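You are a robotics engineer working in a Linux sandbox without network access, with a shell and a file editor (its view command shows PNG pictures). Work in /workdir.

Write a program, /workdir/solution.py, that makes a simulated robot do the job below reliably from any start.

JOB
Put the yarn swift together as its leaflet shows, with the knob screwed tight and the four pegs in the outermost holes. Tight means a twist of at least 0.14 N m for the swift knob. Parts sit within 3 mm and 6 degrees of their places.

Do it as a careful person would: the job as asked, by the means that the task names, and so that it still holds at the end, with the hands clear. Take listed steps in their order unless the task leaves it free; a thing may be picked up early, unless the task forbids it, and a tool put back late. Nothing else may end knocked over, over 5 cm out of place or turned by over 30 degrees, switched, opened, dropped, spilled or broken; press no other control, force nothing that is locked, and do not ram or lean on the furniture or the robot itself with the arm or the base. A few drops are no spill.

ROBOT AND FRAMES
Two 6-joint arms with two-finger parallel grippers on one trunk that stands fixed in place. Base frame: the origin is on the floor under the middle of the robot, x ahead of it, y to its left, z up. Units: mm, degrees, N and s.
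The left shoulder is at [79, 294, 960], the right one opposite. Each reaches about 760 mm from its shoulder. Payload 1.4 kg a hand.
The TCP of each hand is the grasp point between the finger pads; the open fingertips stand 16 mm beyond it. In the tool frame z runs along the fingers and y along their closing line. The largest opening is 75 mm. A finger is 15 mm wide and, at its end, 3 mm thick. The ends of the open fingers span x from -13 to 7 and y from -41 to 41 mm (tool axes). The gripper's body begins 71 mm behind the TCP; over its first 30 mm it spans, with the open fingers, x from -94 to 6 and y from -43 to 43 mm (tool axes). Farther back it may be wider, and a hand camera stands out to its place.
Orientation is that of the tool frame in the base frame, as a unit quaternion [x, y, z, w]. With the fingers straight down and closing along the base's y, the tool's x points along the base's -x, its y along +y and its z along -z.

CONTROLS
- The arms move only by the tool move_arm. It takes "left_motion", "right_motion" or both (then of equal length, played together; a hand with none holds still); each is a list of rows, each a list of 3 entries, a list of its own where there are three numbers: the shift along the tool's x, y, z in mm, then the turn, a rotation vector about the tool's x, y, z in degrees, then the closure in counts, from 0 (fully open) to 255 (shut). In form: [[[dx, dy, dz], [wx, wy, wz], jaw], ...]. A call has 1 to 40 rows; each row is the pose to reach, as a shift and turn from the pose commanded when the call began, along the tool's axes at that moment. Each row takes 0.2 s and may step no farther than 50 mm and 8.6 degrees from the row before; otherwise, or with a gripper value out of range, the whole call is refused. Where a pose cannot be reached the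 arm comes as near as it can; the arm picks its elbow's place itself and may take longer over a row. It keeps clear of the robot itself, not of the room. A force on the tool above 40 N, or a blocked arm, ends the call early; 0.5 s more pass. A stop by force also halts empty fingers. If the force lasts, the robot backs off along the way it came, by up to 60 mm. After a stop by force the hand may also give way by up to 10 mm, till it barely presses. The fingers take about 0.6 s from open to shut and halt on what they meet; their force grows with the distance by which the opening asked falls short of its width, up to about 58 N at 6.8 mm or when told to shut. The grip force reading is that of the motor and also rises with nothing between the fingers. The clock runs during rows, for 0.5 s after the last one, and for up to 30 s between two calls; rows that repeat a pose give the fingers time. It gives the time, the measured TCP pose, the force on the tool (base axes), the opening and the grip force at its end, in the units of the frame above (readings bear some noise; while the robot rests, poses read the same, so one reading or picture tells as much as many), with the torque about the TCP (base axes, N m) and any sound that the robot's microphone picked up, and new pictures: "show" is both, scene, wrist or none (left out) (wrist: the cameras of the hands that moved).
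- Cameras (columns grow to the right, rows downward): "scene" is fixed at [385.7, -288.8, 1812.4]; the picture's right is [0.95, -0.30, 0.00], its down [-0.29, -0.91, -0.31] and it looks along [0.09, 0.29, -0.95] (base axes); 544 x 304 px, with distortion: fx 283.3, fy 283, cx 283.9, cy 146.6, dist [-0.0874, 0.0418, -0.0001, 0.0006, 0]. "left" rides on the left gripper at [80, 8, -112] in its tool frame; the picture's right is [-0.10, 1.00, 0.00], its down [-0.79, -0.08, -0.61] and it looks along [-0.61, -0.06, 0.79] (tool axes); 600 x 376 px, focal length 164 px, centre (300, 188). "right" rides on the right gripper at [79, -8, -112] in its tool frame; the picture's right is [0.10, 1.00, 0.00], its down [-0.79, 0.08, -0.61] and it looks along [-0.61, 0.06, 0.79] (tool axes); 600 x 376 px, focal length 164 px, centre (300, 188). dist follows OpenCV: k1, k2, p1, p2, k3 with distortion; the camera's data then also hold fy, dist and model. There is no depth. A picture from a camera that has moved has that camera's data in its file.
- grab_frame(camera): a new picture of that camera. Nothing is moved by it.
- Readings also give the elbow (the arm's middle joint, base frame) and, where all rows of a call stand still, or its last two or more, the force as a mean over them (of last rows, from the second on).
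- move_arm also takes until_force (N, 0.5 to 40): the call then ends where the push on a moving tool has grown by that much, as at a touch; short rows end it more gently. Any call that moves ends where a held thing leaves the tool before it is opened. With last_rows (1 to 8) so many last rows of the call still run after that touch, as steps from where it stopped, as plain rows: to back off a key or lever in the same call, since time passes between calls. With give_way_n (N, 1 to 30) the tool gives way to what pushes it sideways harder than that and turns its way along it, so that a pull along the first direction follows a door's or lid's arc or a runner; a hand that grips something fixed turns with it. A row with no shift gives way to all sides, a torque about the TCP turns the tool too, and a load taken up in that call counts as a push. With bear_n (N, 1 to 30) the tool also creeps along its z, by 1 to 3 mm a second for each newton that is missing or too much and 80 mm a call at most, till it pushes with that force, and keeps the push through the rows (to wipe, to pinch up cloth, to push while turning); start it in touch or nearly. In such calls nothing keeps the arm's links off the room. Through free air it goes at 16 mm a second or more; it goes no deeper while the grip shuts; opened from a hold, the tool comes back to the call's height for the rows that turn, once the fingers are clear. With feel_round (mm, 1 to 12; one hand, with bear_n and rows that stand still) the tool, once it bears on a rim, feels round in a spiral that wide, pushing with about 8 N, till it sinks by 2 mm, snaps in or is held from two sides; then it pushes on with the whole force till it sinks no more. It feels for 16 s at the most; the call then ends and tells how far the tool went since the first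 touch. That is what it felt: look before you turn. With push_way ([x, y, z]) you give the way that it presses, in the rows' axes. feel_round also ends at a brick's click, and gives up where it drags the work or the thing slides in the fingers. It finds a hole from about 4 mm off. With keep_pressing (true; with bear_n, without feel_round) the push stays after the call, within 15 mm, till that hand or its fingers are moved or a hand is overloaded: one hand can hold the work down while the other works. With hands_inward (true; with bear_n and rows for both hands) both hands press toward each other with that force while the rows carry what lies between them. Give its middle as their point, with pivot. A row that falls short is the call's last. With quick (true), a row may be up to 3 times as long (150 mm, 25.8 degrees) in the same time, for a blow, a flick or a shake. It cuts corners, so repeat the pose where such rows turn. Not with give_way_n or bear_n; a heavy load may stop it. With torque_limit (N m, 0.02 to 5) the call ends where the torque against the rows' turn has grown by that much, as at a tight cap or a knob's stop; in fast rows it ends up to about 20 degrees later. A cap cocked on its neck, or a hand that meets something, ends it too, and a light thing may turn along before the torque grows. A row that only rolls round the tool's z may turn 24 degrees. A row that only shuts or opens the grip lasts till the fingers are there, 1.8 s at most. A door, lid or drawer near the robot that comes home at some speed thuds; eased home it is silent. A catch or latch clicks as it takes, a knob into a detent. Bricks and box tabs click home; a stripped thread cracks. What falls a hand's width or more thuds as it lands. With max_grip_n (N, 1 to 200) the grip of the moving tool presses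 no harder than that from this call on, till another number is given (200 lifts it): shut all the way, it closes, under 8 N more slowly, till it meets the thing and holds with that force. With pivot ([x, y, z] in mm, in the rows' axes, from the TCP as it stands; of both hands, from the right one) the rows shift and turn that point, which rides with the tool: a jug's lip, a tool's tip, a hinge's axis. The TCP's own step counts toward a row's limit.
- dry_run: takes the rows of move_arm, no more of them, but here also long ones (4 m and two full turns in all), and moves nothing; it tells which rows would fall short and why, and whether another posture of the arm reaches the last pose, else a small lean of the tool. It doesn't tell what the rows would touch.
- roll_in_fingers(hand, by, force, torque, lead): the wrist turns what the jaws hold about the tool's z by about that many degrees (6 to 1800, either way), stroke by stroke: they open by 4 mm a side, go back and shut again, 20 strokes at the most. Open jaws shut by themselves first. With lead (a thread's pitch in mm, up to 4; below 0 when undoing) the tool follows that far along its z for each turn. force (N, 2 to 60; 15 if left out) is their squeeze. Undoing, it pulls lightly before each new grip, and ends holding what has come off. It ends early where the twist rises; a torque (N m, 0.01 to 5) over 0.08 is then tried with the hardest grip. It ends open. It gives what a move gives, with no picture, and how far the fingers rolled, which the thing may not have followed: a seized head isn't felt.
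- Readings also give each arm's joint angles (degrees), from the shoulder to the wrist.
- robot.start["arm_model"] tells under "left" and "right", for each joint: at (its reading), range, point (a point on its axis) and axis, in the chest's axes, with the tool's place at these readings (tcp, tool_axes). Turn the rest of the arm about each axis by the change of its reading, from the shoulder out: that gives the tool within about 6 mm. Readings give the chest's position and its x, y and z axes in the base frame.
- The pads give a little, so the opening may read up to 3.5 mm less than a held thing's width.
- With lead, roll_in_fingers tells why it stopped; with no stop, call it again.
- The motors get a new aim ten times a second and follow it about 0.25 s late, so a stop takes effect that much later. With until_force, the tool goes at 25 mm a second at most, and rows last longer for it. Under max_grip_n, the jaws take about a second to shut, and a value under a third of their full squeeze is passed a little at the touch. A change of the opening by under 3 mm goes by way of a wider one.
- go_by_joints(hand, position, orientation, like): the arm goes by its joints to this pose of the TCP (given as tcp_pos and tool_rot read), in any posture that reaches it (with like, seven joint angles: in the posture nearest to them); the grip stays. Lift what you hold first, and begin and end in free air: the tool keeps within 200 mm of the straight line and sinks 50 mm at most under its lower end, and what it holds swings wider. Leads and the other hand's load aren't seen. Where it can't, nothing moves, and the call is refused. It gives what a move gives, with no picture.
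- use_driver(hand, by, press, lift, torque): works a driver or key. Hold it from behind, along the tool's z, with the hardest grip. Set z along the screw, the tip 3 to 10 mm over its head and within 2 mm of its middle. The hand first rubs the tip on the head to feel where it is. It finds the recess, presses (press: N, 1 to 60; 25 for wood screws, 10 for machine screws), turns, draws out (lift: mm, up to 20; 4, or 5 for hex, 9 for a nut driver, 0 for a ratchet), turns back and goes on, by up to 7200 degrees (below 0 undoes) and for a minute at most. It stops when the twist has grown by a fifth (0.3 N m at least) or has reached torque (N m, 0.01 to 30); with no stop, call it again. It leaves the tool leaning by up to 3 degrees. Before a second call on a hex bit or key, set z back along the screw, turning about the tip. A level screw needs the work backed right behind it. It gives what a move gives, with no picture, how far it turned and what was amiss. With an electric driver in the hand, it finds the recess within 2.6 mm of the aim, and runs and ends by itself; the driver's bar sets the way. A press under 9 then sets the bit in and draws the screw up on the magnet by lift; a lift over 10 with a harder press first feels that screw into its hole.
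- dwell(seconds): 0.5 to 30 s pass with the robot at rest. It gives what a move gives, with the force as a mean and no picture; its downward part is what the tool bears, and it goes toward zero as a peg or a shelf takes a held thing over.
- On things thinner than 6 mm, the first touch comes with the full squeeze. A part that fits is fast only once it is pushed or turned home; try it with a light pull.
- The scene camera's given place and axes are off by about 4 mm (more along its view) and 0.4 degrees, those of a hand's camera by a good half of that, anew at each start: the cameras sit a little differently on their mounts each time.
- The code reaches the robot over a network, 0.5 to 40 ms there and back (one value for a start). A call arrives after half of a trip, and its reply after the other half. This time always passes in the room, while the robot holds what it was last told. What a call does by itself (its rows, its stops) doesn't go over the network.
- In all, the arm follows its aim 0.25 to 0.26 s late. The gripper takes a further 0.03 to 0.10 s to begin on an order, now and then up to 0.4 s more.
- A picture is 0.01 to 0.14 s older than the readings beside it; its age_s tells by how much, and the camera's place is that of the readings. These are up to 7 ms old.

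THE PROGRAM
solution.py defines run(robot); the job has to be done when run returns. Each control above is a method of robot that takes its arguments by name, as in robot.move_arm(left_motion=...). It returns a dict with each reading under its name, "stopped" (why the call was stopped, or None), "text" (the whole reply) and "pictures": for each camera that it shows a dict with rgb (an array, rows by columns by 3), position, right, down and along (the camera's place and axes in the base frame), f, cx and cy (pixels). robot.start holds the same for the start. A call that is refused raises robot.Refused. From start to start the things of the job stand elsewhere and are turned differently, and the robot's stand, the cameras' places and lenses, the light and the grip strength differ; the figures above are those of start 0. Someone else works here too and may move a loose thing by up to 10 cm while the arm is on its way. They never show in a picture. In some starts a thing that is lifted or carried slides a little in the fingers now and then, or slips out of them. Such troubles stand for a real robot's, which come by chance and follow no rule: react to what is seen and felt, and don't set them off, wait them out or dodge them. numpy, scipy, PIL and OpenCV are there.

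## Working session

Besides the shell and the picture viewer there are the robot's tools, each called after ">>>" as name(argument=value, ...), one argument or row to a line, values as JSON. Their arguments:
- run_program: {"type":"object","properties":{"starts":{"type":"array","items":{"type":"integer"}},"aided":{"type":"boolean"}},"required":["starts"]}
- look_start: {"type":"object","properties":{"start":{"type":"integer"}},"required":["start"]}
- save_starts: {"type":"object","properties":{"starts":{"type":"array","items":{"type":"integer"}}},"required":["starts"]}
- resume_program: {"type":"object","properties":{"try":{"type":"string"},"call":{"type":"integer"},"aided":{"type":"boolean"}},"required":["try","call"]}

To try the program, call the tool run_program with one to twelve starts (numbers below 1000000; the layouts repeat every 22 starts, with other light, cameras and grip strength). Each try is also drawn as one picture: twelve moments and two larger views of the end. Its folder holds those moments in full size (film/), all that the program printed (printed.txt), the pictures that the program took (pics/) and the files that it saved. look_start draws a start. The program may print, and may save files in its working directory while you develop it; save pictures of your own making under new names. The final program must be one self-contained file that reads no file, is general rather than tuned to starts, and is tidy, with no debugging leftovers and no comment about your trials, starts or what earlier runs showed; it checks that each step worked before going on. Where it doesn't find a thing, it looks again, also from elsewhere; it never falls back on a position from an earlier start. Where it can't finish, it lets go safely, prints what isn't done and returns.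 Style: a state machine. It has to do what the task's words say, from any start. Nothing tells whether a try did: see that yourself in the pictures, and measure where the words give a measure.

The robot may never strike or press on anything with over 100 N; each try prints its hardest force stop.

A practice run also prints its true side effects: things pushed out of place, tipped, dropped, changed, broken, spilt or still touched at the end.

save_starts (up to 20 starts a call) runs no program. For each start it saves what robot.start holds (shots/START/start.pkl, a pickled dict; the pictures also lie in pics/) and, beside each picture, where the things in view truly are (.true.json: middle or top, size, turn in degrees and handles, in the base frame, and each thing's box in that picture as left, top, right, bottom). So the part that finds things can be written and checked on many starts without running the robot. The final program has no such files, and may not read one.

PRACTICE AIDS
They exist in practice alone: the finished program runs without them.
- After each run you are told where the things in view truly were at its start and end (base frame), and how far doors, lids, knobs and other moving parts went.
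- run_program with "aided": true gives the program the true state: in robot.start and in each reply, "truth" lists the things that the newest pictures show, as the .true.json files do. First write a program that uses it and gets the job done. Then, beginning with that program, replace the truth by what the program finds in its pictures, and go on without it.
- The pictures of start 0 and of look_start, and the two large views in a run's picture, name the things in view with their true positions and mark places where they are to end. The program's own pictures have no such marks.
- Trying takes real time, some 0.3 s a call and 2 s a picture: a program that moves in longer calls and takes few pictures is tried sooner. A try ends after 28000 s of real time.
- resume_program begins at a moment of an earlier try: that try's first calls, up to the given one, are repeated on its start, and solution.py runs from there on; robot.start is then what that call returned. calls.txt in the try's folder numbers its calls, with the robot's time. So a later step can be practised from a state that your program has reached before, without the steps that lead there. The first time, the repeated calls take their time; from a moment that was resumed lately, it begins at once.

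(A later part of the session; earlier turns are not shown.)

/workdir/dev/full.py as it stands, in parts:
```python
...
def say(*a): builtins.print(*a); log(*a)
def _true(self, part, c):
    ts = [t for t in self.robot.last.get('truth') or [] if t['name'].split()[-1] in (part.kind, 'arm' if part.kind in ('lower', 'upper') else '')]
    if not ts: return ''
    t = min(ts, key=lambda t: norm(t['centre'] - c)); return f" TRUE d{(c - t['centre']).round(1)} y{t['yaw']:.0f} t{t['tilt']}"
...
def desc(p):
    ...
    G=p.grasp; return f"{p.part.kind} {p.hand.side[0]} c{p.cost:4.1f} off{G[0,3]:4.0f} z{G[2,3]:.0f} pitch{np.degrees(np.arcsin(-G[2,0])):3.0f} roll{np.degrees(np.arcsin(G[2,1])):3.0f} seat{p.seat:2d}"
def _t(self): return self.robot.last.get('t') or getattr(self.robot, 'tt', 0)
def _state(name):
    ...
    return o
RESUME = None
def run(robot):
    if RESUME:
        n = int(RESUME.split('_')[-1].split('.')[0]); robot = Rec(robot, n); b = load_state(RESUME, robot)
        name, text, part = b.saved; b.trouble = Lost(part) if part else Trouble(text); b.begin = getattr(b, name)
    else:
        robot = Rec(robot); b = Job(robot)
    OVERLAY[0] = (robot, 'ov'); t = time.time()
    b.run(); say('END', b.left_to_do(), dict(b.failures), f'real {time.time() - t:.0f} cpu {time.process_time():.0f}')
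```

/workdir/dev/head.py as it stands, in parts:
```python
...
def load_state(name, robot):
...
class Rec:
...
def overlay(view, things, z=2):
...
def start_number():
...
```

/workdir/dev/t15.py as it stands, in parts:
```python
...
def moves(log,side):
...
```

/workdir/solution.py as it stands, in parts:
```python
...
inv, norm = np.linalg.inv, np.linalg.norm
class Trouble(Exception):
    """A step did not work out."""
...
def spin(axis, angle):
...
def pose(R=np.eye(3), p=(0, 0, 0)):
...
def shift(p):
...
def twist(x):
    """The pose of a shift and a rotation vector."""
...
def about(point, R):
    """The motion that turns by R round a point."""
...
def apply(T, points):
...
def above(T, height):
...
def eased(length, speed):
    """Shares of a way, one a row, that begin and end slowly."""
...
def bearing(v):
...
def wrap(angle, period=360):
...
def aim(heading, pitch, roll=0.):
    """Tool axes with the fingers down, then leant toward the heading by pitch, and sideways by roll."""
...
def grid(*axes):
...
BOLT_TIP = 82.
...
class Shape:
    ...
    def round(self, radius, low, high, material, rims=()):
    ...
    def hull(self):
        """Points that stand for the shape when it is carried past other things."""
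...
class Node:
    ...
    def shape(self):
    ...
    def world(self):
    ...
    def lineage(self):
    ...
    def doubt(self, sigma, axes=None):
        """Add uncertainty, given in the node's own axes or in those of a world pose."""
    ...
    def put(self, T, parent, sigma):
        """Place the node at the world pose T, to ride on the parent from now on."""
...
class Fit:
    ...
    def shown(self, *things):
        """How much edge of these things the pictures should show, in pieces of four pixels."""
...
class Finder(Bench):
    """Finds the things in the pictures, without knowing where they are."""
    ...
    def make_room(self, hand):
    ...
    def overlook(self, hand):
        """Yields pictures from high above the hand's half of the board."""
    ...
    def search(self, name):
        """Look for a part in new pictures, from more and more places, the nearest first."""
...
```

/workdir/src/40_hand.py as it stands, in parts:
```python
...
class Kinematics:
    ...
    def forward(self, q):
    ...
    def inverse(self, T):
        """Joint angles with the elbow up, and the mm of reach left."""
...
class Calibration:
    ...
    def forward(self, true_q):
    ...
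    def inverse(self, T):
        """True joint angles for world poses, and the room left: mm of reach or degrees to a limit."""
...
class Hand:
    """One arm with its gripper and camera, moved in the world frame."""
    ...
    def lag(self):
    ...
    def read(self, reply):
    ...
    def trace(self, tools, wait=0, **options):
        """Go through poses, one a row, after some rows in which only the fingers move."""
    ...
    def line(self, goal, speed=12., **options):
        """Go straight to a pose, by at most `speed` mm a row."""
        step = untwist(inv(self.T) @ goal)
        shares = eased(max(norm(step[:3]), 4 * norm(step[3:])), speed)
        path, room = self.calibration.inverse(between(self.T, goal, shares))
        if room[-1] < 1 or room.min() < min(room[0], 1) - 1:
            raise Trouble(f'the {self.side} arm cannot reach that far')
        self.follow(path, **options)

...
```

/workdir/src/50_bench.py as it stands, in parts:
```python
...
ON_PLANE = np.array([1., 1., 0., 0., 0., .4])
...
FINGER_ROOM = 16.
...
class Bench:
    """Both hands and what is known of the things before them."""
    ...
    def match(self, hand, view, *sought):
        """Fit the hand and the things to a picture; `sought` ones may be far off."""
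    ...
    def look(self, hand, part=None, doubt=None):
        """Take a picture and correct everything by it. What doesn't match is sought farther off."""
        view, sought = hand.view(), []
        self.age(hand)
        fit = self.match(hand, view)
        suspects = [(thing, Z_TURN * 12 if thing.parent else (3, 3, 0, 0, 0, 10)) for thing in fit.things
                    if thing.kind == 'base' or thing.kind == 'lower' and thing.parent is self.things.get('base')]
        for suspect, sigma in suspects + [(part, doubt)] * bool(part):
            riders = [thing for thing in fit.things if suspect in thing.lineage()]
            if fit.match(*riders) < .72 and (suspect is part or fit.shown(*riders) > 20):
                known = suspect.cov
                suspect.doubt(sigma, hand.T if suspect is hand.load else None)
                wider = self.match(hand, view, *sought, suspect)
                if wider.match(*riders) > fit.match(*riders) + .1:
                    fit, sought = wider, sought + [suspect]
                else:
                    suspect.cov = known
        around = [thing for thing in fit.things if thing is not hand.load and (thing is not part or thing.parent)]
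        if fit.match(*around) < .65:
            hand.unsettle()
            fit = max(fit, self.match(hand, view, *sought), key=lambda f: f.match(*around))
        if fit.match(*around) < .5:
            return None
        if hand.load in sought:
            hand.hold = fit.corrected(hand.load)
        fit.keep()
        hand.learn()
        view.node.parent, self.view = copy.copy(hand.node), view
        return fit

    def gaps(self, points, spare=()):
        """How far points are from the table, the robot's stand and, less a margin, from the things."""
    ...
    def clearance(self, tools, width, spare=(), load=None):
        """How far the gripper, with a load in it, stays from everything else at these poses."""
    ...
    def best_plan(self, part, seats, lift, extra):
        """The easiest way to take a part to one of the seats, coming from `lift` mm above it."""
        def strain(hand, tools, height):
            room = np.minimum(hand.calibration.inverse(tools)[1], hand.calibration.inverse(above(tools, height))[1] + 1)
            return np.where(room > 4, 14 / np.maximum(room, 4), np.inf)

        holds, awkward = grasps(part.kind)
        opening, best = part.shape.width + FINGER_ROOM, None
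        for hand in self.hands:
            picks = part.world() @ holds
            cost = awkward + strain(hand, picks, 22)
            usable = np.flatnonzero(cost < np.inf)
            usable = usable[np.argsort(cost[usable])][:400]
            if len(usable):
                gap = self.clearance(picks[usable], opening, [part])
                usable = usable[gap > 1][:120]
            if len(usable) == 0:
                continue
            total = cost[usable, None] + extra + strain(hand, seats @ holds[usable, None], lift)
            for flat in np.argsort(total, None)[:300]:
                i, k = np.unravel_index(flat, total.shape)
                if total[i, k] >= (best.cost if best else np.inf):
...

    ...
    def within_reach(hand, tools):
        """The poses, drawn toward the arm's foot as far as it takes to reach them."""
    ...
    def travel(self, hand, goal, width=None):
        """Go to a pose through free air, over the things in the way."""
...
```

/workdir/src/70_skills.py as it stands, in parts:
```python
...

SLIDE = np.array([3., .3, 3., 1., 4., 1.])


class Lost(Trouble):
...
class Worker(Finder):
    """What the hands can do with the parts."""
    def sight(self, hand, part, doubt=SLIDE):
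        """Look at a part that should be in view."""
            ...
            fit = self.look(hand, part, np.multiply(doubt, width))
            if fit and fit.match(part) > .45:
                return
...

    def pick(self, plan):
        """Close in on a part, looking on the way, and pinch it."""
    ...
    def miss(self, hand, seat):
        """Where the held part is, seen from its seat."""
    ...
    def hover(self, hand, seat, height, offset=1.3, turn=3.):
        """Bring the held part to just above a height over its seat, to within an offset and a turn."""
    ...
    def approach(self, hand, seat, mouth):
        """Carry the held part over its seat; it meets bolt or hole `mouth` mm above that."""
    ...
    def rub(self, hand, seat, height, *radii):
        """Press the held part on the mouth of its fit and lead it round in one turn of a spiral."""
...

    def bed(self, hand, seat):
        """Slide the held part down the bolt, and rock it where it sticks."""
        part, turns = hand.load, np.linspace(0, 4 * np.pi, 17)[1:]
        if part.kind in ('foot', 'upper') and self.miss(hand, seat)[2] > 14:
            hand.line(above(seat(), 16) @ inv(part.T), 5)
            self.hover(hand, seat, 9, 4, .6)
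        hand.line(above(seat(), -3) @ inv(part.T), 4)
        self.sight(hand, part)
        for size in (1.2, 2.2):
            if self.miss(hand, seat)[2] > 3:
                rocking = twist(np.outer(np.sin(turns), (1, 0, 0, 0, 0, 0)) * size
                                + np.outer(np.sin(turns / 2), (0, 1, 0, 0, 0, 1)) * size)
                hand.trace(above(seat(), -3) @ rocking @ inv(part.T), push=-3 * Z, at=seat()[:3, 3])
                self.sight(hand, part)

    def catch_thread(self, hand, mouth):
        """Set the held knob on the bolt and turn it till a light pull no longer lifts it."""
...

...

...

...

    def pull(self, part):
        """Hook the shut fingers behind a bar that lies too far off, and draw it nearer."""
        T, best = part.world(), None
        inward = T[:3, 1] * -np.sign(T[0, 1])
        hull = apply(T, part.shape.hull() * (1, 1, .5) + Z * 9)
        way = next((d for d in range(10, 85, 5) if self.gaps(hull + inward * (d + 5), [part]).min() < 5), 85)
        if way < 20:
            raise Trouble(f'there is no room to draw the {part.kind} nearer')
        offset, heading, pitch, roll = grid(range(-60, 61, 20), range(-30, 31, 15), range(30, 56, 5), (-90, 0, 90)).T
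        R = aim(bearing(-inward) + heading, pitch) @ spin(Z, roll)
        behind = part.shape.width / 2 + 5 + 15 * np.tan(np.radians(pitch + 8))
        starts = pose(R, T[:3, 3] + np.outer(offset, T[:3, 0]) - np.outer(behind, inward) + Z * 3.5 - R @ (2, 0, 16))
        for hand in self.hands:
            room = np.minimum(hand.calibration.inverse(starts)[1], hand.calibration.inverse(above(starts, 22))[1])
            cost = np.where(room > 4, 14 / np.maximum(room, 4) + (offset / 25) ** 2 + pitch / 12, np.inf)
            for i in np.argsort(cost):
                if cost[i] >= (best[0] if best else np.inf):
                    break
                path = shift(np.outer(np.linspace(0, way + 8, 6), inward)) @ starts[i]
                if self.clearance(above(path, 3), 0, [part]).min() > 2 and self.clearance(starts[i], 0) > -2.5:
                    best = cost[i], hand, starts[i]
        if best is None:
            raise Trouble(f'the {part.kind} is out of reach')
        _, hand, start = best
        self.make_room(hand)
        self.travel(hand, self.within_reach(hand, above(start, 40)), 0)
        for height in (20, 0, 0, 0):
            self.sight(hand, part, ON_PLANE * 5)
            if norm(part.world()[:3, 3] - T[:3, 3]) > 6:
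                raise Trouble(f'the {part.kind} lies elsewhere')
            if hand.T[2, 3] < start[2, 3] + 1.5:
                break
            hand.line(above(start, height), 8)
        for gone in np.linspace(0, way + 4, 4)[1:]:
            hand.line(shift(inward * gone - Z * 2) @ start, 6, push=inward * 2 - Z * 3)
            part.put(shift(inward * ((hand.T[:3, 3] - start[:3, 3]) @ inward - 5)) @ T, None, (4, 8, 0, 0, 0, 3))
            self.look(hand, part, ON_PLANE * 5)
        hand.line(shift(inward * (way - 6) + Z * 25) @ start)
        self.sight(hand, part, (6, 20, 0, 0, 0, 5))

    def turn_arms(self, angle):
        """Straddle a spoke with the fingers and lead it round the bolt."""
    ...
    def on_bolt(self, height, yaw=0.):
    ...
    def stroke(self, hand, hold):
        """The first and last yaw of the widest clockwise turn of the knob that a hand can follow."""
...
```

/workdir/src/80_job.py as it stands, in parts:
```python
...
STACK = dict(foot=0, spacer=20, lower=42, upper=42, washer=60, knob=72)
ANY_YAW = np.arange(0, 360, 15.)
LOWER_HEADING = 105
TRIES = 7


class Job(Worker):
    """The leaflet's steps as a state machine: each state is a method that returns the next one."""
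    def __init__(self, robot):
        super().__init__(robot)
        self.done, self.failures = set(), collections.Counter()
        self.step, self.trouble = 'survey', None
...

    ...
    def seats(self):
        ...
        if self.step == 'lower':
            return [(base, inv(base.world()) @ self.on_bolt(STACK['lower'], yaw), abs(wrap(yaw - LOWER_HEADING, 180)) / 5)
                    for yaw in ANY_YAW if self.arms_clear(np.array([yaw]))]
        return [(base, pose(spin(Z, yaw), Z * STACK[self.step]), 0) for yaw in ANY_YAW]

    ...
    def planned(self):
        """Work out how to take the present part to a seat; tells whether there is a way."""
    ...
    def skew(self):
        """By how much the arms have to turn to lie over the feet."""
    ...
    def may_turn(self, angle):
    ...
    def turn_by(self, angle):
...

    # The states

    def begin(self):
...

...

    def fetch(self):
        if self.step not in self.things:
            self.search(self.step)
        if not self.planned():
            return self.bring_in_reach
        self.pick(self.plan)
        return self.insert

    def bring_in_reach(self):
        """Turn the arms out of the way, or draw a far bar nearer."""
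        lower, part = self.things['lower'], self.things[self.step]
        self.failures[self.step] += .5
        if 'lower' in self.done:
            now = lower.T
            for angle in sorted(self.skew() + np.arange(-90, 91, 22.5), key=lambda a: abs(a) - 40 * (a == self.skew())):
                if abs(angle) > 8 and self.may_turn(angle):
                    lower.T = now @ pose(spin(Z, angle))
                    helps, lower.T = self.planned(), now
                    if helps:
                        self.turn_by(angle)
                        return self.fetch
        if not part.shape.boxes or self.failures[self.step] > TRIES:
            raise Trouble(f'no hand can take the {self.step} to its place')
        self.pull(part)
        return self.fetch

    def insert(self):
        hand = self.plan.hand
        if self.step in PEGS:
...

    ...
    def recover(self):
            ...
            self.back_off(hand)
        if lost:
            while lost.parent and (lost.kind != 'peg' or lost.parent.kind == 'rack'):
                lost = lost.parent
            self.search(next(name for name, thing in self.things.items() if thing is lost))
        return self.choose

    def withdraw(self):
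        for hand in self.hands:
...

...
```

```bash
cd /workdir && python - <<'E'
s=open('src/70_skills.py').read()
old=s[s.index("    def pull("):s.index("    def turn_arms(")]
new='''    def pull(self, part):
        """Hook the shut fingers behind a bar that lies far off and draw it nearer; tells whether that could be done."""
        T, best, ways = part.world(), None, np.arange(0, 130, STRIDE)
        inward = T[:3, 1] * -np.sign(T[0, 1])

        def stride(start, offset):
            """The bar's pose after one more stride: off its middle, the hook also turns it."""
            turn = np.degrees(STRIDE / part.shape.length) * np.tanh(offset / 30) * np.cross(T[:3, 0], inward)[2] * 1.3
            return shift(inward * STRIDE) @ about(apply(start, X * offset), spin(Z, turn)) @ start

        def free(at):
            return self.gaps(apply(above(at, np.array([8, 45])), part.shape.hull()), [part]).min() > 3

        offset, heading, pitch, roll = grid(range(-200, 201, 20), range(-30, 31, 15), range(30, 56, 5), (-90, 0, 90)).T
        R = aim(bearing(-inward) + heading, pitch) @ spin(Z, roll)
        behind = part.shape.width / 2 + 5 + 15 * np.tan(np.radians(pitch + 8))
        starts = pose(R, T[:3, 3] + np.outer(offset, T[:3, 0]) - np.outer(behind, inward) + Z * 3.5 - R @ (2, 0, 16))
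        for hand in self.hands:
            room = np.minimum(hand.calibration.inverse(starts)[1], hand.calibration.inverse(above(starts, 22))[1])
            cost = np.where(room > 4, 14 / np.maximum(room, 4) + abs(offset) / 30 + pitch / 12, np.inf)
            for i in np.argsort(cost):
                if cost[i] - ways[-1] / 15 >= (best[0] if best else np.inf):
                    break
                if self.clearance(starts[i], 0) > -2.5 and free(stride(T, offset[i])):
                    clear = self.clearance(above(shift(np.outer(ways + 6, inward)) @ starts[i], 3), 0, [part]) > 2
                    way = ways[np.cumprod(clear) > 0].max(initial=0)
                    if way and (best is None or cost[i] - way / 15 < best[0]):
                        best = cost[i] - way / 15, hand, starts[i], offset[i], way
        if best is None:
            return False
        _, hand, start, offset, way = best
        self.make_room(hand)
        self.travel(hand, self.within_reach(hand, above(start, 40)), 0)
        for height in (20, 0, 0, 0):
            self.sight(hand, part, ON_PLANE * 5)
            if norm(part.world()[:3, 3] - T[:3, 3]) > 6:
                raise Trouble(f'the {part.kind} lies elsewhere')
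            if hand.T[2, 3] < start[2, 3] + 1.5:
                break
            hand.line(above(start, height), 8)
        gone = 0
        while gone < way and free(stride(part.world(), offset)):
            gone += STRIDE
            hand.line(shift(inward * (gone + 5) - Z * 2) @ start, 7, push=inward * 2 - Z * 3)
            part.put(stride(part.world(), offset), None, (3, 1, 0, 0, 0, 0))
            part.doubt((0, 5, 0, 0, 0, 2.5), part.world() @ shift(X * offset))
            self.look(hand, part, ON_PLANE * 6)
        hand.line(self.within_reach(hand, shift(inward * (gone - 6) + Z * 25) @ start))
        self.sight(hand, part, (6, 20, 0, 0, 0, 5))
        return True

'''
s=s.replace(old,new)
s=s.replace("SLIDE = np.array([3., .3, 3., 1., 4., 1.])\n","SLIDE = np.array([3., .3, 3., 1., 4., 1.])\nSTRIDE = 20\n")
old=s[s.index("    def bed("):s.index("    def catch_thread(")]
new='''    def bed(self, hand, seat):
        """Slide the held part down the bolt. Where it sticks, sweep it to and fro with a light touch."""
        part, waves = hand.load, np.sin(np.outer(np.linspace(0, 2 * np.pi, 19)[1:], (2, 2, 0, 0, 0, 1)))
        if part.kind in ('foot', 'upper') and self.miss(hand, seat)[2] > 14:
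            hand.line(above(seat(), 16) @ inv(part.T), 5)
            self.hover(hand, seat, 9, 4, .6)
        for size in (2.5, 3.5, 4.5, 0):
            hand.line(above(seat(), -3) @ inv(part.T), 4)
            self.sight(hand, part)
            height = self.miss(hand, seat)[2]
            if height < 2.5 or not size:
                return
            sweep = twist(waves * ((size, 0, 0, 0, 0, 2) if height > 14 else (0, size, 0, 0, 0, .7)))
            hand.trace(above(seat(), height - 4) @ sweep @ inv(part.T))

'''
s=s.replace(old,new)
s=s.replace('''        step = untwist''','''        step = untwist''')
open('src/70_skills.py','w').write(s)

s=open('src/40_hand.py').read()
s=s.replace("shares = eased(max(norm(step[:3]), 4 * norm(step[3:])), speed)","shares = eased(max(norm(step[:3]) / speed, norm(step[3:]) / 4), 1)")
open('src/40_hand.py','w').write(s)

s=open('src/80_job.py').read()
s=s.replace("LOWER_HEADING = 105\nTRIES = 7\n","EASY = 5.5\nTRIES = 7\n")
s=s.replace("self.done, self.failures = set(), collections.Counter()","self.done, self.failures, self.moves = set(), collections.Counter(), collections.Counter()")
s=s.replace('''            return [(base, inv(base.world()) @ self.on_bolt(STACK['lower'], yaw), abs(wrap(yaw - LOWER_HEADING, 180)) / 5)
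''','''            aside = 105 if upper.world()[1, 3] > 0 else 75
            return [(base, inv(base.world()) @ self.on_bolt(STACK['lower'], yaw), abs(wrap(yaw - aside, 180)) / 5)
''')
old=s[s.index("    def fetch(self):"):s.index("    def insert(")]
new='''    def fetch(self):
        if self.step not in self.things:
            self.search(self.step)
        if not self.planned() or self.plan.cost > EASY and not self.moves[self.step]:
            return self.bring_in_reach
        self.pick(self.plan)
        return self.insert

    def bring_in_reach(self):
        """Turn the arms out of the way, or draw a far bar nearer."""
        lower, part, plan = self.things['lower'], self.things[self.step], self.plan
        self.moves[self.step] += 1
        if self.moves[self.step] < 6:
            now = lower.T
            for angle in sorted(self.skew() + np.arange(-90, 91, 22.5), key=lambda a: abs(a) - 40 * (a == self.skew())):
                if 'lower' in self.done and abs(angle) > 8 and self.may_turn(angle):
                    lower.T = now @ pose(spin(Z, angle))
                    helps, lower.T = self.planned() and (plan is None or self.plan.cost < plan.cost - 3), now
                    if helps and (self.plan.cost < EASY or not part.shape.boxes):
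                        self.turn_by(angle)
                        return self.fetch
            if part.shape.boxes and self.pull(part):
                return self.fetch
        if plan is None:
            raise Trouble(f'no hand can take the {self.step} to its place')
        return self.fetch

'''
s=s.replace(old,new)
old=s[s.index("        if lost:\n"):s.index("    def withdraw(")]
new='''        if lost:
            self.regain(lost)
        return self.choose

'''
s=s.replace(old,new)
s=s.replace('''    # The states
''','''    def regain(self, part):
        """Look for a lost part from above: first where it was, with what it rides on, then everywhere."""
        bottom = part.lineage()[-1]
        hand = self.hands[int(part.world()[1, 3] < 0)]
        riders = [thing for thing in self.things.values() if bottom in thing.lineage()]
        for _ in itertools.islice(self.overlook(hand), 1, 2):
            for sigma in ((6, 6, 0, 0, 0, 4), (35, 35, 0, 0, 0, 18)) if len(riders) > 1 else ():
                fit = self.look(hand, bottom, sigma)
                if fit and fit.match(*riders) > .6:
                    if fit.shown(part) < 5 or fit.match(part) > .35:
                        return
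                    bottom = part
                    break
        self.search(next(name for name, thing in self.things.items() if thing is bottom))

    # The states
''')
open('src/80_job.py','w').write(s)
s=open('src/50_bench.py').read()
s=s.replace("around = [thing for thing in fit.things if thing is not hand.load and (thing is not part or thing.parent)]","around = [thing for thing in fit.things if thing is not hand.load and (thing is not part or thing.parent)]")
s=s.replace('''        opening, best = part.shape.width + FINGER_ROOM, None
''','''        opening, best = part.shape.width + FINGER_ROOM, None
        if part.parent is None and self.gaps(apply(above(part.world(), np.array([20, 35])), part.shape.hull()), [part]).min() < -2:
            return None
''')
open('src/50_bench.py','w').write(s)
s=open('src/70_skills.py').read()
s=s.replace("if fit and fit.match(part) > .45:","if fit and fit.match(part) > .37:")
open('src/70_skills.py','w').write(s)
s=open('dev/full.py').read()
s=s.replace("def _t(self): return self.robot.last.get('t') or getattr(self.robot, 'tt', 0)","def _t(self): return self.robot.last.get('t') or self.robot.__dict__.get('tt', 0)")
s=s.replace('''    if RESUME:
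        n = int(RESUME.split('_')[-1].split('.')[0]); robot = Rec(robot, n); b = load_state(RESUME, robot)
''','''    if RESUME:
        path = RESUME[start_number()]
        n = int(path.split('_')[-1].split('.')[0]); robot = Rec(robot, n); b = load_state('/workdir/runs/' + path, robot)
        b.__dict__.setdefault('moves', collections.Counter())
''')
s=s.replace("RESUME = None\n","RESUME = None\n_note(Worker, 'pull', lambda s, r, p: r)\n")
s=s.replace("    ts = [t for t in self.robot.last.get('truth') or [] if t['name'].split()[-1] in (part.kind, 'arm' if part.kind in ('lower', 'upper') else '')]","    ts = [t for t in self.robot.last.get('truth') or [] if t['name'].split()[-1] == part.kind or t['name'] == 'swift arm' and part.kind == ('upper' if t['tilt'] > 90 else 'lower')]")
open('dev/full.py','w').write(s)
E
cat > dev/x18.py <<'E'
RESUME = {1: '033_start1/state_162.pkl', 2: '033_start2/state_101.pkl'}
_choose = Job.choose
Job.choose = lambda self: None if 'upper' in self.done else _choose(self)
def catch_thread(self, hand, mouth):
    knob = hand.load; first, last = self.stroke(hand, inv(knob.T)); say('span', first, last)
    def st(tag, seat):
        self.sight(hand, knob); return f' {tag} {(knob.world()[:3, 3] - seat()[:3, 3]).round(1)} F{hand.force.round(0)}'
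    for y0, sweep, dither in ((first, 100, 0), (first, 100, 1.5), (first - 70, 100, 0), (first - 70, 40, 0), (first - 70, 40, 1.5), (first - 130, 40, 1.5), (first - 40, 15, 0), (first, 170, 0)):
        seat = lambda yaw=y0: self.on_bolt(BOLT_TIP - mouth, yaw)
        self.approach(hand, seat, mouth)
        hand.line(above(seat(), mouth - 5) @ inv(knob.T), 3)
        for radii in ((1, 3), (3, 0)): self.rub(hand, seat, mouth - 3, *radii)
        o = f'{self.robot.n} y{y0 - first:.0f} s{sweep} d{dither}' + st('rub', seat)
        sh = np.arange(1, max(sweep // 4, 12) + 1); wob = shift(spin(Z, sh * 45.)[:, :, 0] * dither * (sh < len(sh))[:, None])
        turn = wob @ above(seat(y0 - sweep * sh / len(sh)), mouth - 4) @ inv(knob.T)
        hand.trace(turn, push=-4 * Z); o += st('turn', seat)
        hand.line(above(turn[-1], 2), 3, push=3 * Z); o += st('pull', seat)
        if self.miss(hand, seat)[2] < mouth - 1:
            o += ' CAUGHT'
            hand.trace(above(seat(np.linspace(y0 - sweep, y0 + 10, sweep // 7 + 4)), mouth - 2) @ inv(knob.T), push=2 * Z); o += st('undo', seat)
        say(o)
        if self.miss(hand, seat)[2] < mouth - 1: break
    raise SystemExit
Worker.catch_thread = catch_thread
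_run = run
def run(robot):
    try: _run(robot)
    except SystemExit: pass
E
dev/mk dev/head.py dev/full.py dev/x18.py; ls runs/033_start1/state_162.pkl runs/033_start2/state_101.pkl
cat > dev/t32.py <<'E'
import os; os.chdir('/tmp/rp'); exec(open('/workdir/solution.py').read())
class R_: n=0; last={}
b=load_state('/workdir/runs/033_start2/state_132.pkl',R_); th=b.things; part=th['upper']
class Stop(Exception): pass
def mr(self,hand):
    l=sys._getframe(1).f_locals; print(hand.side,l['offset'],l['way'],l['best'][0]); T=part.world(); k=0
    while k<l['way'] and l['free'](l['stride'](part.T,l['offset'])): part.T=l['stride'](part.T,l['offset']); k+=20; b.planned(); print('  ',k,part.T[:2,3].round(0),bearing(part.T[:3,0]).round(0),desc(b.plan))
    part.T=T; raise Stop
Finder.make_room=mr
for yaw in (75,105):
    th['lower'].T=inv(th['base'].world())@b.on_bolt(42,yaw); t=time.time()
    try: print(b.pull(part))
    except Stop: pass
    print(time.time()-t)
E
python dev/t32.py
```

```text
runs/033_start1/state_162.pkl
runs/033_start2/state_101.pkl
right 100.0 120 -0.15969324320303535
   20 [695. -62.] -93.0 upper r c18.6 off  67 z27 pitch 37 roll-21 seat 0
   40 [680. -63.] -97.0 upper r c11.6 off  67 z25 pitch 38 roll-15 seat 0
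   60 [666. -64.] -100.0 upper r c 7.1 off  67 z23 pitch 39 roll -9 seat 0
   80 [652. -65.] -103.0 upper r c 5.4 off  85 z20 pitch 40 roll -3 seat 0
1.625924825668335
right 200.0 120 2.541697526002123
   20 [701. -63.] -93.0 upper r c21.8 off 105 z27 pitch 37 roll-21 seat 0
   40 [692. -64.] -97.0 upper r c14.4 off  67 z26 pitch 38 roll-18 seat 0
   60 [684. -65.] -100.0 upper r c10.2 off  51 z25 pitch 38 roll-15 seat 0
   80 [676. -68.] -104.0 upper r c13.4 off  83 z27 pitch 19 roll-18 seat 0
1.7803936004638672
```

>>> resume_program(
  try="033_start2",
  call=101,
  aided=true,
)

```text
start 2: the program ran to its end; ended at 418 s after 120 calls; force stops 0; side effects: none; picture: runs/034_start2/film.png
truly, at the start (base frame, mm): cross foot middle [472.0, -297.0, 759.0], turned -90.0 degrees; nylon spacer middle [470.0, -486.0, 751.0], turned 75.0 degrees; wooden washer middle [407.0, -216.0, 746.0], turned 119.0 degrees; swift arm middle [637.0, 3.0, 758.0], turned -90.0 degrees; swift arm middle [698.0, -57.0, 758.0], turned -90.0 degrees; skein peg middle [522.0, 303.0, 816.0], turned -90.0 degrees; skein peg middle [522.0, 253.0, 816.0], turned -90.0 degrees; skein peg middle [522.0, 203.0, 816.0], turned -90.0 degrees; skein peg middle [522.0, 153.0, 816.0], turned -90.0 degrees; swift knob middle [531.0, -154.0, 759.0], turned 151.0 degrees; swift base middle [522.0, -27.0, 790.0], turned -45.0 degrees; blue parts board middle [572.0, -27.0, 754.0], turned -90.0 degrees
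truly, at the end (base frame, mm): cross foot middle [523.0, -27.0, 759.0], turned -135.0 degrees; nylon spacer middle [523.0, -26.0, 780.0], turned 137.0 degrees; wooden washer middle [407.0, -216.0, 746.0], turned 119.0 degrees; swift arm middle [523.0, -27.0, 800.0], turned -105.0 degrees; swift arm middle [697.0, -57.0, 758.0], turned -90.0 degrees; skein peg middle [522.0, 303.0, 816.0], turned -90.0 degrees; skein peg middle [522.0, 253.0, 816.0], turned -90.0 degrees; skein peg middle [522.0, 203.0, 816.0], turned -90.0 degrees; skein peg middle [522.0, 153.0, 816.0], turned -90.0 degrees; swift knob middle [531.0, -154.0, 759.0], turned 151.0 degrees
!! 134 upper/bring_in_reach: the upper is not where it was ['m', 'pull', 'sight']
!! 153 upper/bring_in_reach: the upper is not where it was ['m', 'pull', 'sight']
!! 172 upper/bring_in_reach: the upper is not where it was ['m', 'pull', 'sight']
!! 190 upper/bring_in_reach: the upper is not where it was ['m', 'pull', 'sight']
!! 209 upper/bring_in_reach: the upper is not where it was ['m', 'pull', 'sight']
!! 220 upper/bring_in_reach: no hand can take the upper to its place []
!! 220 upper/bring_in_reach: no hand can take the upper to its place []
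Not done: upper, washer, knob, tightening, peg1, peg2, peg3, peg4, inspection; no hand can take the upper to its place.
END ['upper', 'washer', 'knob', 'tightening', 'peg1', 'peg2', 'peg3', 'peg4', 'inspection'] {'foot': 2, 'upper': 7} real 325 cpu 39
```

>>> resume_program(
  try="033_start1",
  call=162,
  aided=true,
)

```text
start 1: the program ran to its end; ended at 510 s after 111 calls; force stops 0; side effects: swift knob is still touched; picture: runs/035_start1/film.png
truly, at the start (base frame, mm): cross foot middle [391.0, -382.0, 759.0], turned -104.0 degrees; nylon spacer middle [568.0, -408.0, 760.0], turned 27.0 degrees; wooden washer middle [631.0, -457.0, 755.0], turned -116.0 degrees; swift arm middle [587.0, -97.0, 758.0], turned -90.0 degrees; swift arm middle [648.0, -157.0, 758.0], turned -90.0 degrees; skein peg middle [472.0, 203.0, 816.0], turned -90.0 degrees; skein peg middle [472.0, 153.0, 816.0], turned -90.0 degrees; skein peg middle [472.0, 103.0, 816.0], turned -90.0 degrees; skein peg middle [472.0, 53.0, 816.0], turned -90.0 degrees; swift knob middle [536.0, -468.0, 759.0], turned 136.0 degrees; swift base middle [472.0, -127.0, 790.0], turned -45.0 degrees; blue parts board middle [522.0, -127.0, 754.0], turned -90.0 degrees
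truly, at the end (base frame, mm): cross foot middle [470.0, -126.0, 759.0], turned 45.0 degrees; nylon spacer middle [470.0, -126.0, 780.0], turned 71.0 degrees; wooden washer middle [470.0, -126.0, 815.0], turned -92.0 degrees; swift arm middle [471.0, -126.0, 800.0], turned -76.0 degrees; swift arm middle [471.0, -126.0, 800.0], turned -166.0 degrees; skein peg middle [472.0, 203.0, 816.0], turned -90.0 degrees; skein peg middle [472.0, 153.0, 816.0], turned -90.0 degrees; skein peg middle [472.0, 103.0, 816.0], turned -90.0 degrees; skein peg middle [472.0, 53.0, 816.0], turned -90.0 degrees; swift knob middle [474.0, -124.0, 843.0], turned 93.0 degrees; swift base middle [470.0, -126.0, 790.0], turned -45.0 degrees; blue parts board middle [522.0, -127.0, 754.0], turned -90.0 degrees; yarn swift leaflet middle [835.0, -53.0, 873.0], turned -91.0 degrees
span 126.99873421487987 -53.00126578512012
170 y0 s100 d0 rub [1.  1.  9.8] F[-1.  0.  6.] turn [ 3.7 -1.7  9.5] F[-2. -2.  4.] pull [ 3.9  4.  13.6] F[-1. -1.  0.]
182 y0 s100 d1.5 rub [-0.7  0.3  7.3] F[-2.  0.  5.] turn [ 1.  -0.2  6.5] F[1. 1. 3.] pull [ 0.9 -0.2  6.7] F[-0.  0. -4.] CAUGHT undo [ 4.7  0.8 14.1] F[-3. -1. -1.]
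196 y-70 s100 d0 rub [0.5 0.3 6.6] F[-2. -2.  4.] turn [ 0.6 -0.9  7. ] F[-3. -2.  4.] pull [ 0.4 -0.7  7.2] F[-2. -1. -5.] CAUGHT undo [ 2.9  3.2 14. ] F[-4. -1. -1.]
212 y-70 s40 d0 rub [0.4 0.6 6.6] F[-3. -2.  5.] turn [1.  0.  6.6] F[-3. -2.  3.] pull [ 0.9 -0.   6.9] F[-1. -1. -6.] CAUGHT undo [ 4.3  3.3 13.8] F[-2. -0.  1.]
228 y-70 s40 d1.5 rub [0.4 0.5 6.6] F[-2. -1.  4.] turn [ 0.8 -0.2  6.5] F[-5. -3.  3.] pull [0.8 0.1 6.8] F[-5. -2. -5.] CAUGHT undo [ 3.8  2.1 11.1] F[-3. -0. -1.]
242 y-130 s40 d1.5 rub [1.1 1.6 9.5] F[-3. -2.  5.] turn [ 2.9 -0.7 10.2] F[-3. -2.  5.] pull [ 2.1  0.5 10.4] F[-1. -2. -2.]
255 y-40 s15 d0 rub [ 1.2  0.3 10. ] F[-3.  0.  5.] turn [ 1.2 -0.1  9.6] F[3. 1. 6.] pull [ 3.9  1.  12.8] F[-2. -2. -1.]
267 y0 s170 d0 rub [2.1 0.1 9.8] F[-3. -0.  6.] turn [ 1.9 -3.5 10. ] F[-4. -3.  4.] pull [ 4.2  1.  12.3] F[-4. -3. -0.]
```

```bash
cd /workdir && ls -d runs/03[4-9]* && cut -c1-200 runs/034_start2/log.txt
```

```text
runs/034_start2
runs/035_start1
== 101 t193.7 fetch lower
 101   planned lower r c11.3 off  67 z25 pitch 38 roll-15 seat14
== 101 t193.7 bring_in_reach lower
 101   pull False
== 101 t193.7 fetch lower
 101   planned lower r c11.3 off  67 z25 pitch 38 roll-15 seat14
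 103 r pick      0.80 [648. -67. 818.] F[-9. -3.  0.] w45.2 lower 0.91/92 [647.5  -1.8 758. ] y-90.0 t0.0 TRUE d[10.5 -4.8  0. ] y-90 t0
 105 r pick      0.73 [644. -69. 788.] F[ 1.  1. -0.] w45.2 lower 0.83/97 [647.5  -1.8 758. ] y-90.0 t0.0 TRUE d[10.5 -4.8  0. ] y-90 t0
 107 r pick      0.73 [645. -68. 775.] F[-2.  0.  1.] w45.2 lower 0.82/90 [647.5  -1.7 758. ] y-90.0 t0.0 TRUE d[10.5 -4.7  0. ] y-90 t0
 109 r pick      0.71 [644. -68. 776.] F[0. 0. 3.] w30.3 lower 0.77/80 [647.1  -2.9 759.3] y-89.9 t0.8 TRUE d[10.1 -5.9  0.3] y-90 t3
== 109 t210.9 insert lower
 112 r hover     0.89 [511. -99. 875.] F[ 4.  0. -1.] w30.2 lower 0.75/76 [530.8 -36.3 856.9] y-104.9 t7.4 TRUE d[ 9.8 -6.3 -0.1] y-105 t4 miss[ 2.6 -6.9  0.2][ 2.4 -4.9 57. ]
 114 r hover     0.85 [513. -95. 863.] F[-2.  0. -1.] w30.2 lower 0.75/77 [530.4 -32.5 844.4] y-105.0 t1.3 TRUE d[10.4 -6.5  0.4] y-105 t4 miss[-1.2 -0.4 -0. ][-1.6 -3.1 44.4]
 116 r hover     0.85 [513. -96. 862.] F[-1. -0.  0.] w30.0 lower 0.72/78 [531.2 -32.9 843.6] y-105.2 t1.1 TRUE d[10.2 -5.9  0.6] y-106 t4 miss[-1.1 -0.1 -0.2][-0.8 -2.9 43.6]
 118 r hover     0.85 [512. -97. 860.] F[-2.  0. -0.] w30.0 lower 0.73/77 [530.2 -34.3 840.8] y-105.4 t1.3 TRUE d[10.2 -6.3  0.8] y-106 t4 miss[-1.3 -0.1 -0.4][-0.5 -4.7 40.8]
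 120 r hover     0.85 [513. -98. 859.] F[-3. -1. -1.] w30.0 lower 0.77/79 [530.6 -35.4 840.6] y-105.1 t1.0 TRUE d[ 9.6 -6.4  0.6] y-105 t4 miss[-1.  -0.1 -0.1][ 0.6 -5.1 40.6]
 124 r bed       0.81 [516. -95. 819.] F[-1. -1.  3.] w30.0 lower 0.72/77 [533.7 -31.5 801.2] y-105.1 t0.2 TRUE d[ 9.7 -5.5  0.2] y-105 t3 miss[-0.1 -0.1 -0. ][ 0.1 -0.1  1.2]
== 126 t237.0 verify lower
 127 r verify    0.84 [518. -93. 847.] F[ 1.  0. -2.] w41.0 lower 0.83/93 [533.7 -30.8 800.6] y-105.2 t1.0 TRUE d[10.7 -3.8  0.6] y-105 t0
== 127 t237.0 fetch upper
 127   planned NONE
== 127 t237.0 bring_in_reach upper
 127   planned NONE
 127   planned NONE
 129 r pull      0.79 [ 740. -165.  810.] F[0. 1. 1.] w0.0 upper 0.78/110 [708.4 -61.8 758. ] y-89.9 t0.0 TRUE d[10.4 -4.8  0. ] y-90 t180
 131 r pull      0.90 [ 738. -166.  787.] F[0. 0. 1.] w0.0 upper 0.90/94 [708.4 -61.9 758. ] y-89.9 t0.0 TRUE d[10.4 -4.9  0. ] y-90 t180
 133 r pull      FAIL [ 738. -167.  766.] F[-4.  0.  1.] w0.0
 134 r pull      FAIL [ 738. -167.  766.] F[-4.  0.  1.] w0.0
!! 134 upper/bring_in_reach: the upper is not where it was ['m', 'pull', 'sight']
== 134 t249.8 recover upper
 138 r overlook  0.89 [ 460. -312.  970.] F[8. 0. 3.] w74.8
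 140 r overlook  0.89 [ 494. -215.  947.] F[3. 0. 1.] w74.8
 142 r overlook  0.89 [ 461. -310.  969.] F[-3.  1. -1.] w74.8
 144 r overlook  0.88 [ 492. -211.  946.] F[ 4. -0.  2.] w74.8
 145   find upper True [709. -61. 749.] y-90 t0
== 145 t268.8 fetch upper
 145   planned NONE
== 145 t268.8 bring_in_reach upper
 145   planned NONE
 145   planned NONE
 148 r pull      0.84 [ 740. -166.  808.] F[-1. -0.  1.] w0.0 upper 0.83/109 [708.9 -61.8 758. ] y-89.8 t0.0 TRUE d[10.9 -4.8  0. ] y-90 t180
 150 r pull      0.94 [ 740. -166.  787.] F[-2.  0.  2.] w0.0 upper 0.94/94 [708.9 -62.  758. ] y-89.8 t0.0 TRUE d[10.9 -5.   0. ] y-90 t180
 152 r pull      FAIL [ 739. -165.  766.] F[ 4. -0. -1.] w0.0
 153 r pull      FAIL [ 739. -165.  766.] F[ 4. -0. -1.] w0.0
!! 153 upper/bring_in_reach: the upper is not where it was ['m', 'pull', 'sight']
== 153 t285.9 recover upper
 157 r overlook  0.89 [ 459. -312.  970.] F[6. 1. 2.] w75.0
 159 r overlook  0.87 [ 492. -214.  947.] F[ 3. -1.  1.] w75.0
 161 r overlook  0.90 [ 459. -312.  972.] F[-4. -0. -1.] w75.0
 163 r overlook  0.88 [ 493. -215.  947.] F[2. 0. 0.] w75.0
 164   find upper True [709. -62. 749.] y-90 t0
== 164 t304.5 fetch upper
 164   planned NONE
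== 164 t304.5 bring_in_reach upper
 164   planned NONE
 164   planned NONE
 167 r pull      0.83 [ 741. -166.  808.] F[ 0. -0.  1.] w0.0 upper 0.82/109 [709.1 -62.2 758. ] y-90.0 t0.0 TRUE d[11.1 -5.2  0. ] y-90 t180
 169 r pull      0.91 [ 739. -166.  788.] F[0. 0. 1.] w0.0 upper 0.91/95 [708.9 -61.7 758. ] y-90.0 t0.0 TRUE d[10.9 -4.7  0. ] y-90 t180
 171 r pull      FAIL [ 741. -167.  768.] F[-4. -0.  1.] w0.0
 172 r pull      FAIL [ 741. -167.  768.] F[-4. -0.  1.] w0.0
!! 172 upper/bring_in_reach: the upper is not where it was ['m', 'pull', 'sight']
== 172 t321.6 recover upper
 176 r overlook  0.91 [ 460. -312.  971.] F[5. 0. 1.] w74.8
 178 r overlook  0.87 [ 492. -214.  946.] F[ 6. -0.  2.] w74.8
 180 r overlook  0.89 [ 460. -311.  970.] F[-4.  0. -2.] w74.8
 182 r overlook  0.88 [ 492. -213.  947.] F[4. 0. 2.] w74.8
 183   find upper True [709. -62. 749.] y-90 t0
== 183 t340.7 fetch upper
 183   planned NONE
== 183 t340.7 bring_in_reach upper
 183   planned NONE
 183   planned NONE
 185 r pull      0.84 [ 738. -167.  806.] F[-2.  0.  1.] w0.0 upper 0.84/109 [708.9 -62.1 758. ] y-90.0 t0.0 TRUE d[10.9 -5.1  0. ] y-90 t180
 187 r pull      0.88 [ 738. -167.  785.] F[-5.  0.  2.] w0.0 upper 0.88/93 [708.9 -62.5 758. ] y-90.0 t0.0 TRUE d[10.9 -5.5  0. ] y-90 t180
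 189 r pull      FAIL [ 739. -166.  768.] F[-5. -0.  1.] w0.0
 190 r pull      FAIL [ 739. -166.  768.] F[-5. -0.  1.] w0.0
!! 190 upper/bring_in_reach: the upper is not where it was ['m', 'pull', 'sight']
== 190 t356.2 recover upper
 194 r overlook  0.90 [ 459. -312.  969.] F[ 2. -1.  1.] w75.0
 196 r overlook  0.88 [ 492. -214.  946.] F[ 2. -0. -0.] w75.0
 198 r overlook  0.90 [ 463. -311.  969.] F[-5.  0. -2.] w75.0
 200 r overlook  0.88 [ 494. -213.  946.] F[4. 0. 1.] w75.0
 201   find upper True [709. -62. 749.] y-90 t0
== 201 t375.4 fetch upper
 201   planned NONE
== 201 t375.4 bring_in_reach upper
 201   planned NONE
 201   planned NONE
 204 r pull      0.88 [ 736. -168.  806.] F[-2.  0.  1.] w0.0 upper 0.88/110 [708.9 -62.4 758. ] y-90.2 t0.0 TRUE d[11.9 -5.4  0. ] y-90 t180
 206 r pull      0.94 [ 741. -167.  789.] F[-4. -1.  2.] w0.0 upper 0.94/94 [708.8 -62.2 758. ] y-90.2 t0.0 TRUE d[11.8 -5.2  0. ] y-90 t180
 208 r pull      FAIL [ 739. -166.  770.] F[-2. -0.  2.] w0.0
 209 r pull      FAIL [ 739. -166.  770.] F[-2. -0.  2.] w0.0
!! 209 upper/bring_in_reach: the upper is not where it was ['m', 'pull', 'sight']
== 209 t392.2 recover upper
 213 r overlook  0.92 [ 459. -312.  968.] F[2. 1. 0.] w75.0
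 215 r overlook  0.87 [ 494. -212.  947.] F[5. 1. 1.] w75.0
 217 r overlook  0.91 [ 461. -310.  970.] F[-4.  0. -1.] w75.0
 219 r overlook  0.88 [ 493. -213.  947.] F[4. 0. 2.] w75.0
 220   find upper True [709. -62. 749.] y-90 t0
== 220 t411.4 fetch upper
 220   planned NONE
== 220 t411.4 bring_in_reach upper
!! 220 upper/bring_in_reach: no hand can take the upper to its place []
== 220 t411.4 recover upper
== 220 t411.4 fetch upper
 220   planned NONE
== 220 t411.4 bring_in_reach upper
!! 220 upper/bring_in_reach: no hand can take the upper to its place []
== 220 t411.4 give_up upper
== 220 t411.4 withdraw upper
END ['upper', 'washer', 'knob', 'tightening', 'peg1', 'peg2', 'peg3', 'peg4', 'inspection'] {'foot': 2, 'upper': 7} real 325 cpu 39
```

```bash
cd /workdir && cat > dev/p_dbg.py <<'E'
_m=Bench.match
def match(self,hand,view,*s):
    f=_m(self,hand,view,*s)
    if self.robot.n in (133,): 
        print([(t.kind,round(f.shown(t)),round(f.match(t),2)) for t in f.things if f.shown(t)>1]); cv2.imwrite('/workdir/v/s.png',overlay(view,f.things)[::-1,::-1])
    return f
Bench.match=match
_f=Hand.follow
def follow(self,path,*a,**k):
    q0=self.true_q; l0=self.lag; _f(self,path,*a,**k)
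    if 112<self.robot.n<122: print(self.robot.n,'q',q0.round(0),'want',(path[-1]-q0).round(2),'err',(self.true_q-path[-1]).round(2),'lag0',l0.round(2),'lag',self.lag.round(2),'tool err',(self.T[:3,3]-self.calibration.forward(path[-1])[:3,3]).round(1))
    if self.robot.n>134: raise SystemExit
Hand.follow=follow
E
python dev/rp.py 034_start2 dev/p_dbg.py
```

```text
113 q [ 21.  29. 100.  18.  65. -52.] want [-1.56  5.31 -7.33  6.49 -5.08  1.73] err [ 0.29  0.04  0.21  0.56  0.81 -0.05] lag0 [ 0.38 -1.5  -0.05 -1.87  0.04  0.63] lag [-0.47  0.11 -0.98 -0.57 -1.46  0.38] tool err [-3.1 -0.9 -3.1]
115 q [ 19.  34.  93.  25.  61. -50.] want [-0.37  0.15  0.51 -1.64 -0.92  0.11] err [ 0.17  0.04 -0.41  1.25  0.55  0.09] lag0 [-0.47  0.11 -0.98 -0.57 -1.46  0.38] lag [-0.47  0.09  0.36 -1.96 -1.29  0.27] tool err [-2.4 -0.9 -0.5]
117 q [ 19.  34.  93.  24.  61. -50.] want [-0.19  0.1   0.5  -1.51 -0.66 -0.09] err [ 0.13 -0.13  0.07  1.06  0.8   0.16] lag0 [-0.47  0.09  0.36 -1.96 -1.29  0.27] lag [-0.45  0.22  0.13 -1.81 -1.59 -0.04] tool err [-3.5 -2.4 -1.6]
119 q [ 19.  34.  94.  24.  61. -50.] want [-0.13  0.11 -0.08 -1.11 -0.8  -0.14] err [-0.16 -0.12  0.36  0.82  0.39 -0.44] lag0 [-0.45  0.22  0.13 -1.81 -1.59 -0.04] lag [-0.21  0.32 -0.43 -1.61 -1.14  0.21] tool err [-3.3 -3.9 -2.6]
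121 q [ 19.  34.  94.  24.  60. -50.] want [ 0.11  0.08 -0.19 -0.95 -0.47  0.38] err [-0.15  0.27 -0.24  1.17  0.33 -0.28] lag0 [-0.21  0.32 -0.43 -1.61 -1.14  0.21] lag [ 0.03  0.07 -0.39 -1.96 -1.15  0.56] tool err [-2.2 -3.2 -3. ]
[('upper', 73, np.float64(0.75))]
[('upper', 74, np.float64(0.76))]
!! 134 upper/bring_in_reach: the upper is not where it was ['m', 'pull', 'sight']
```

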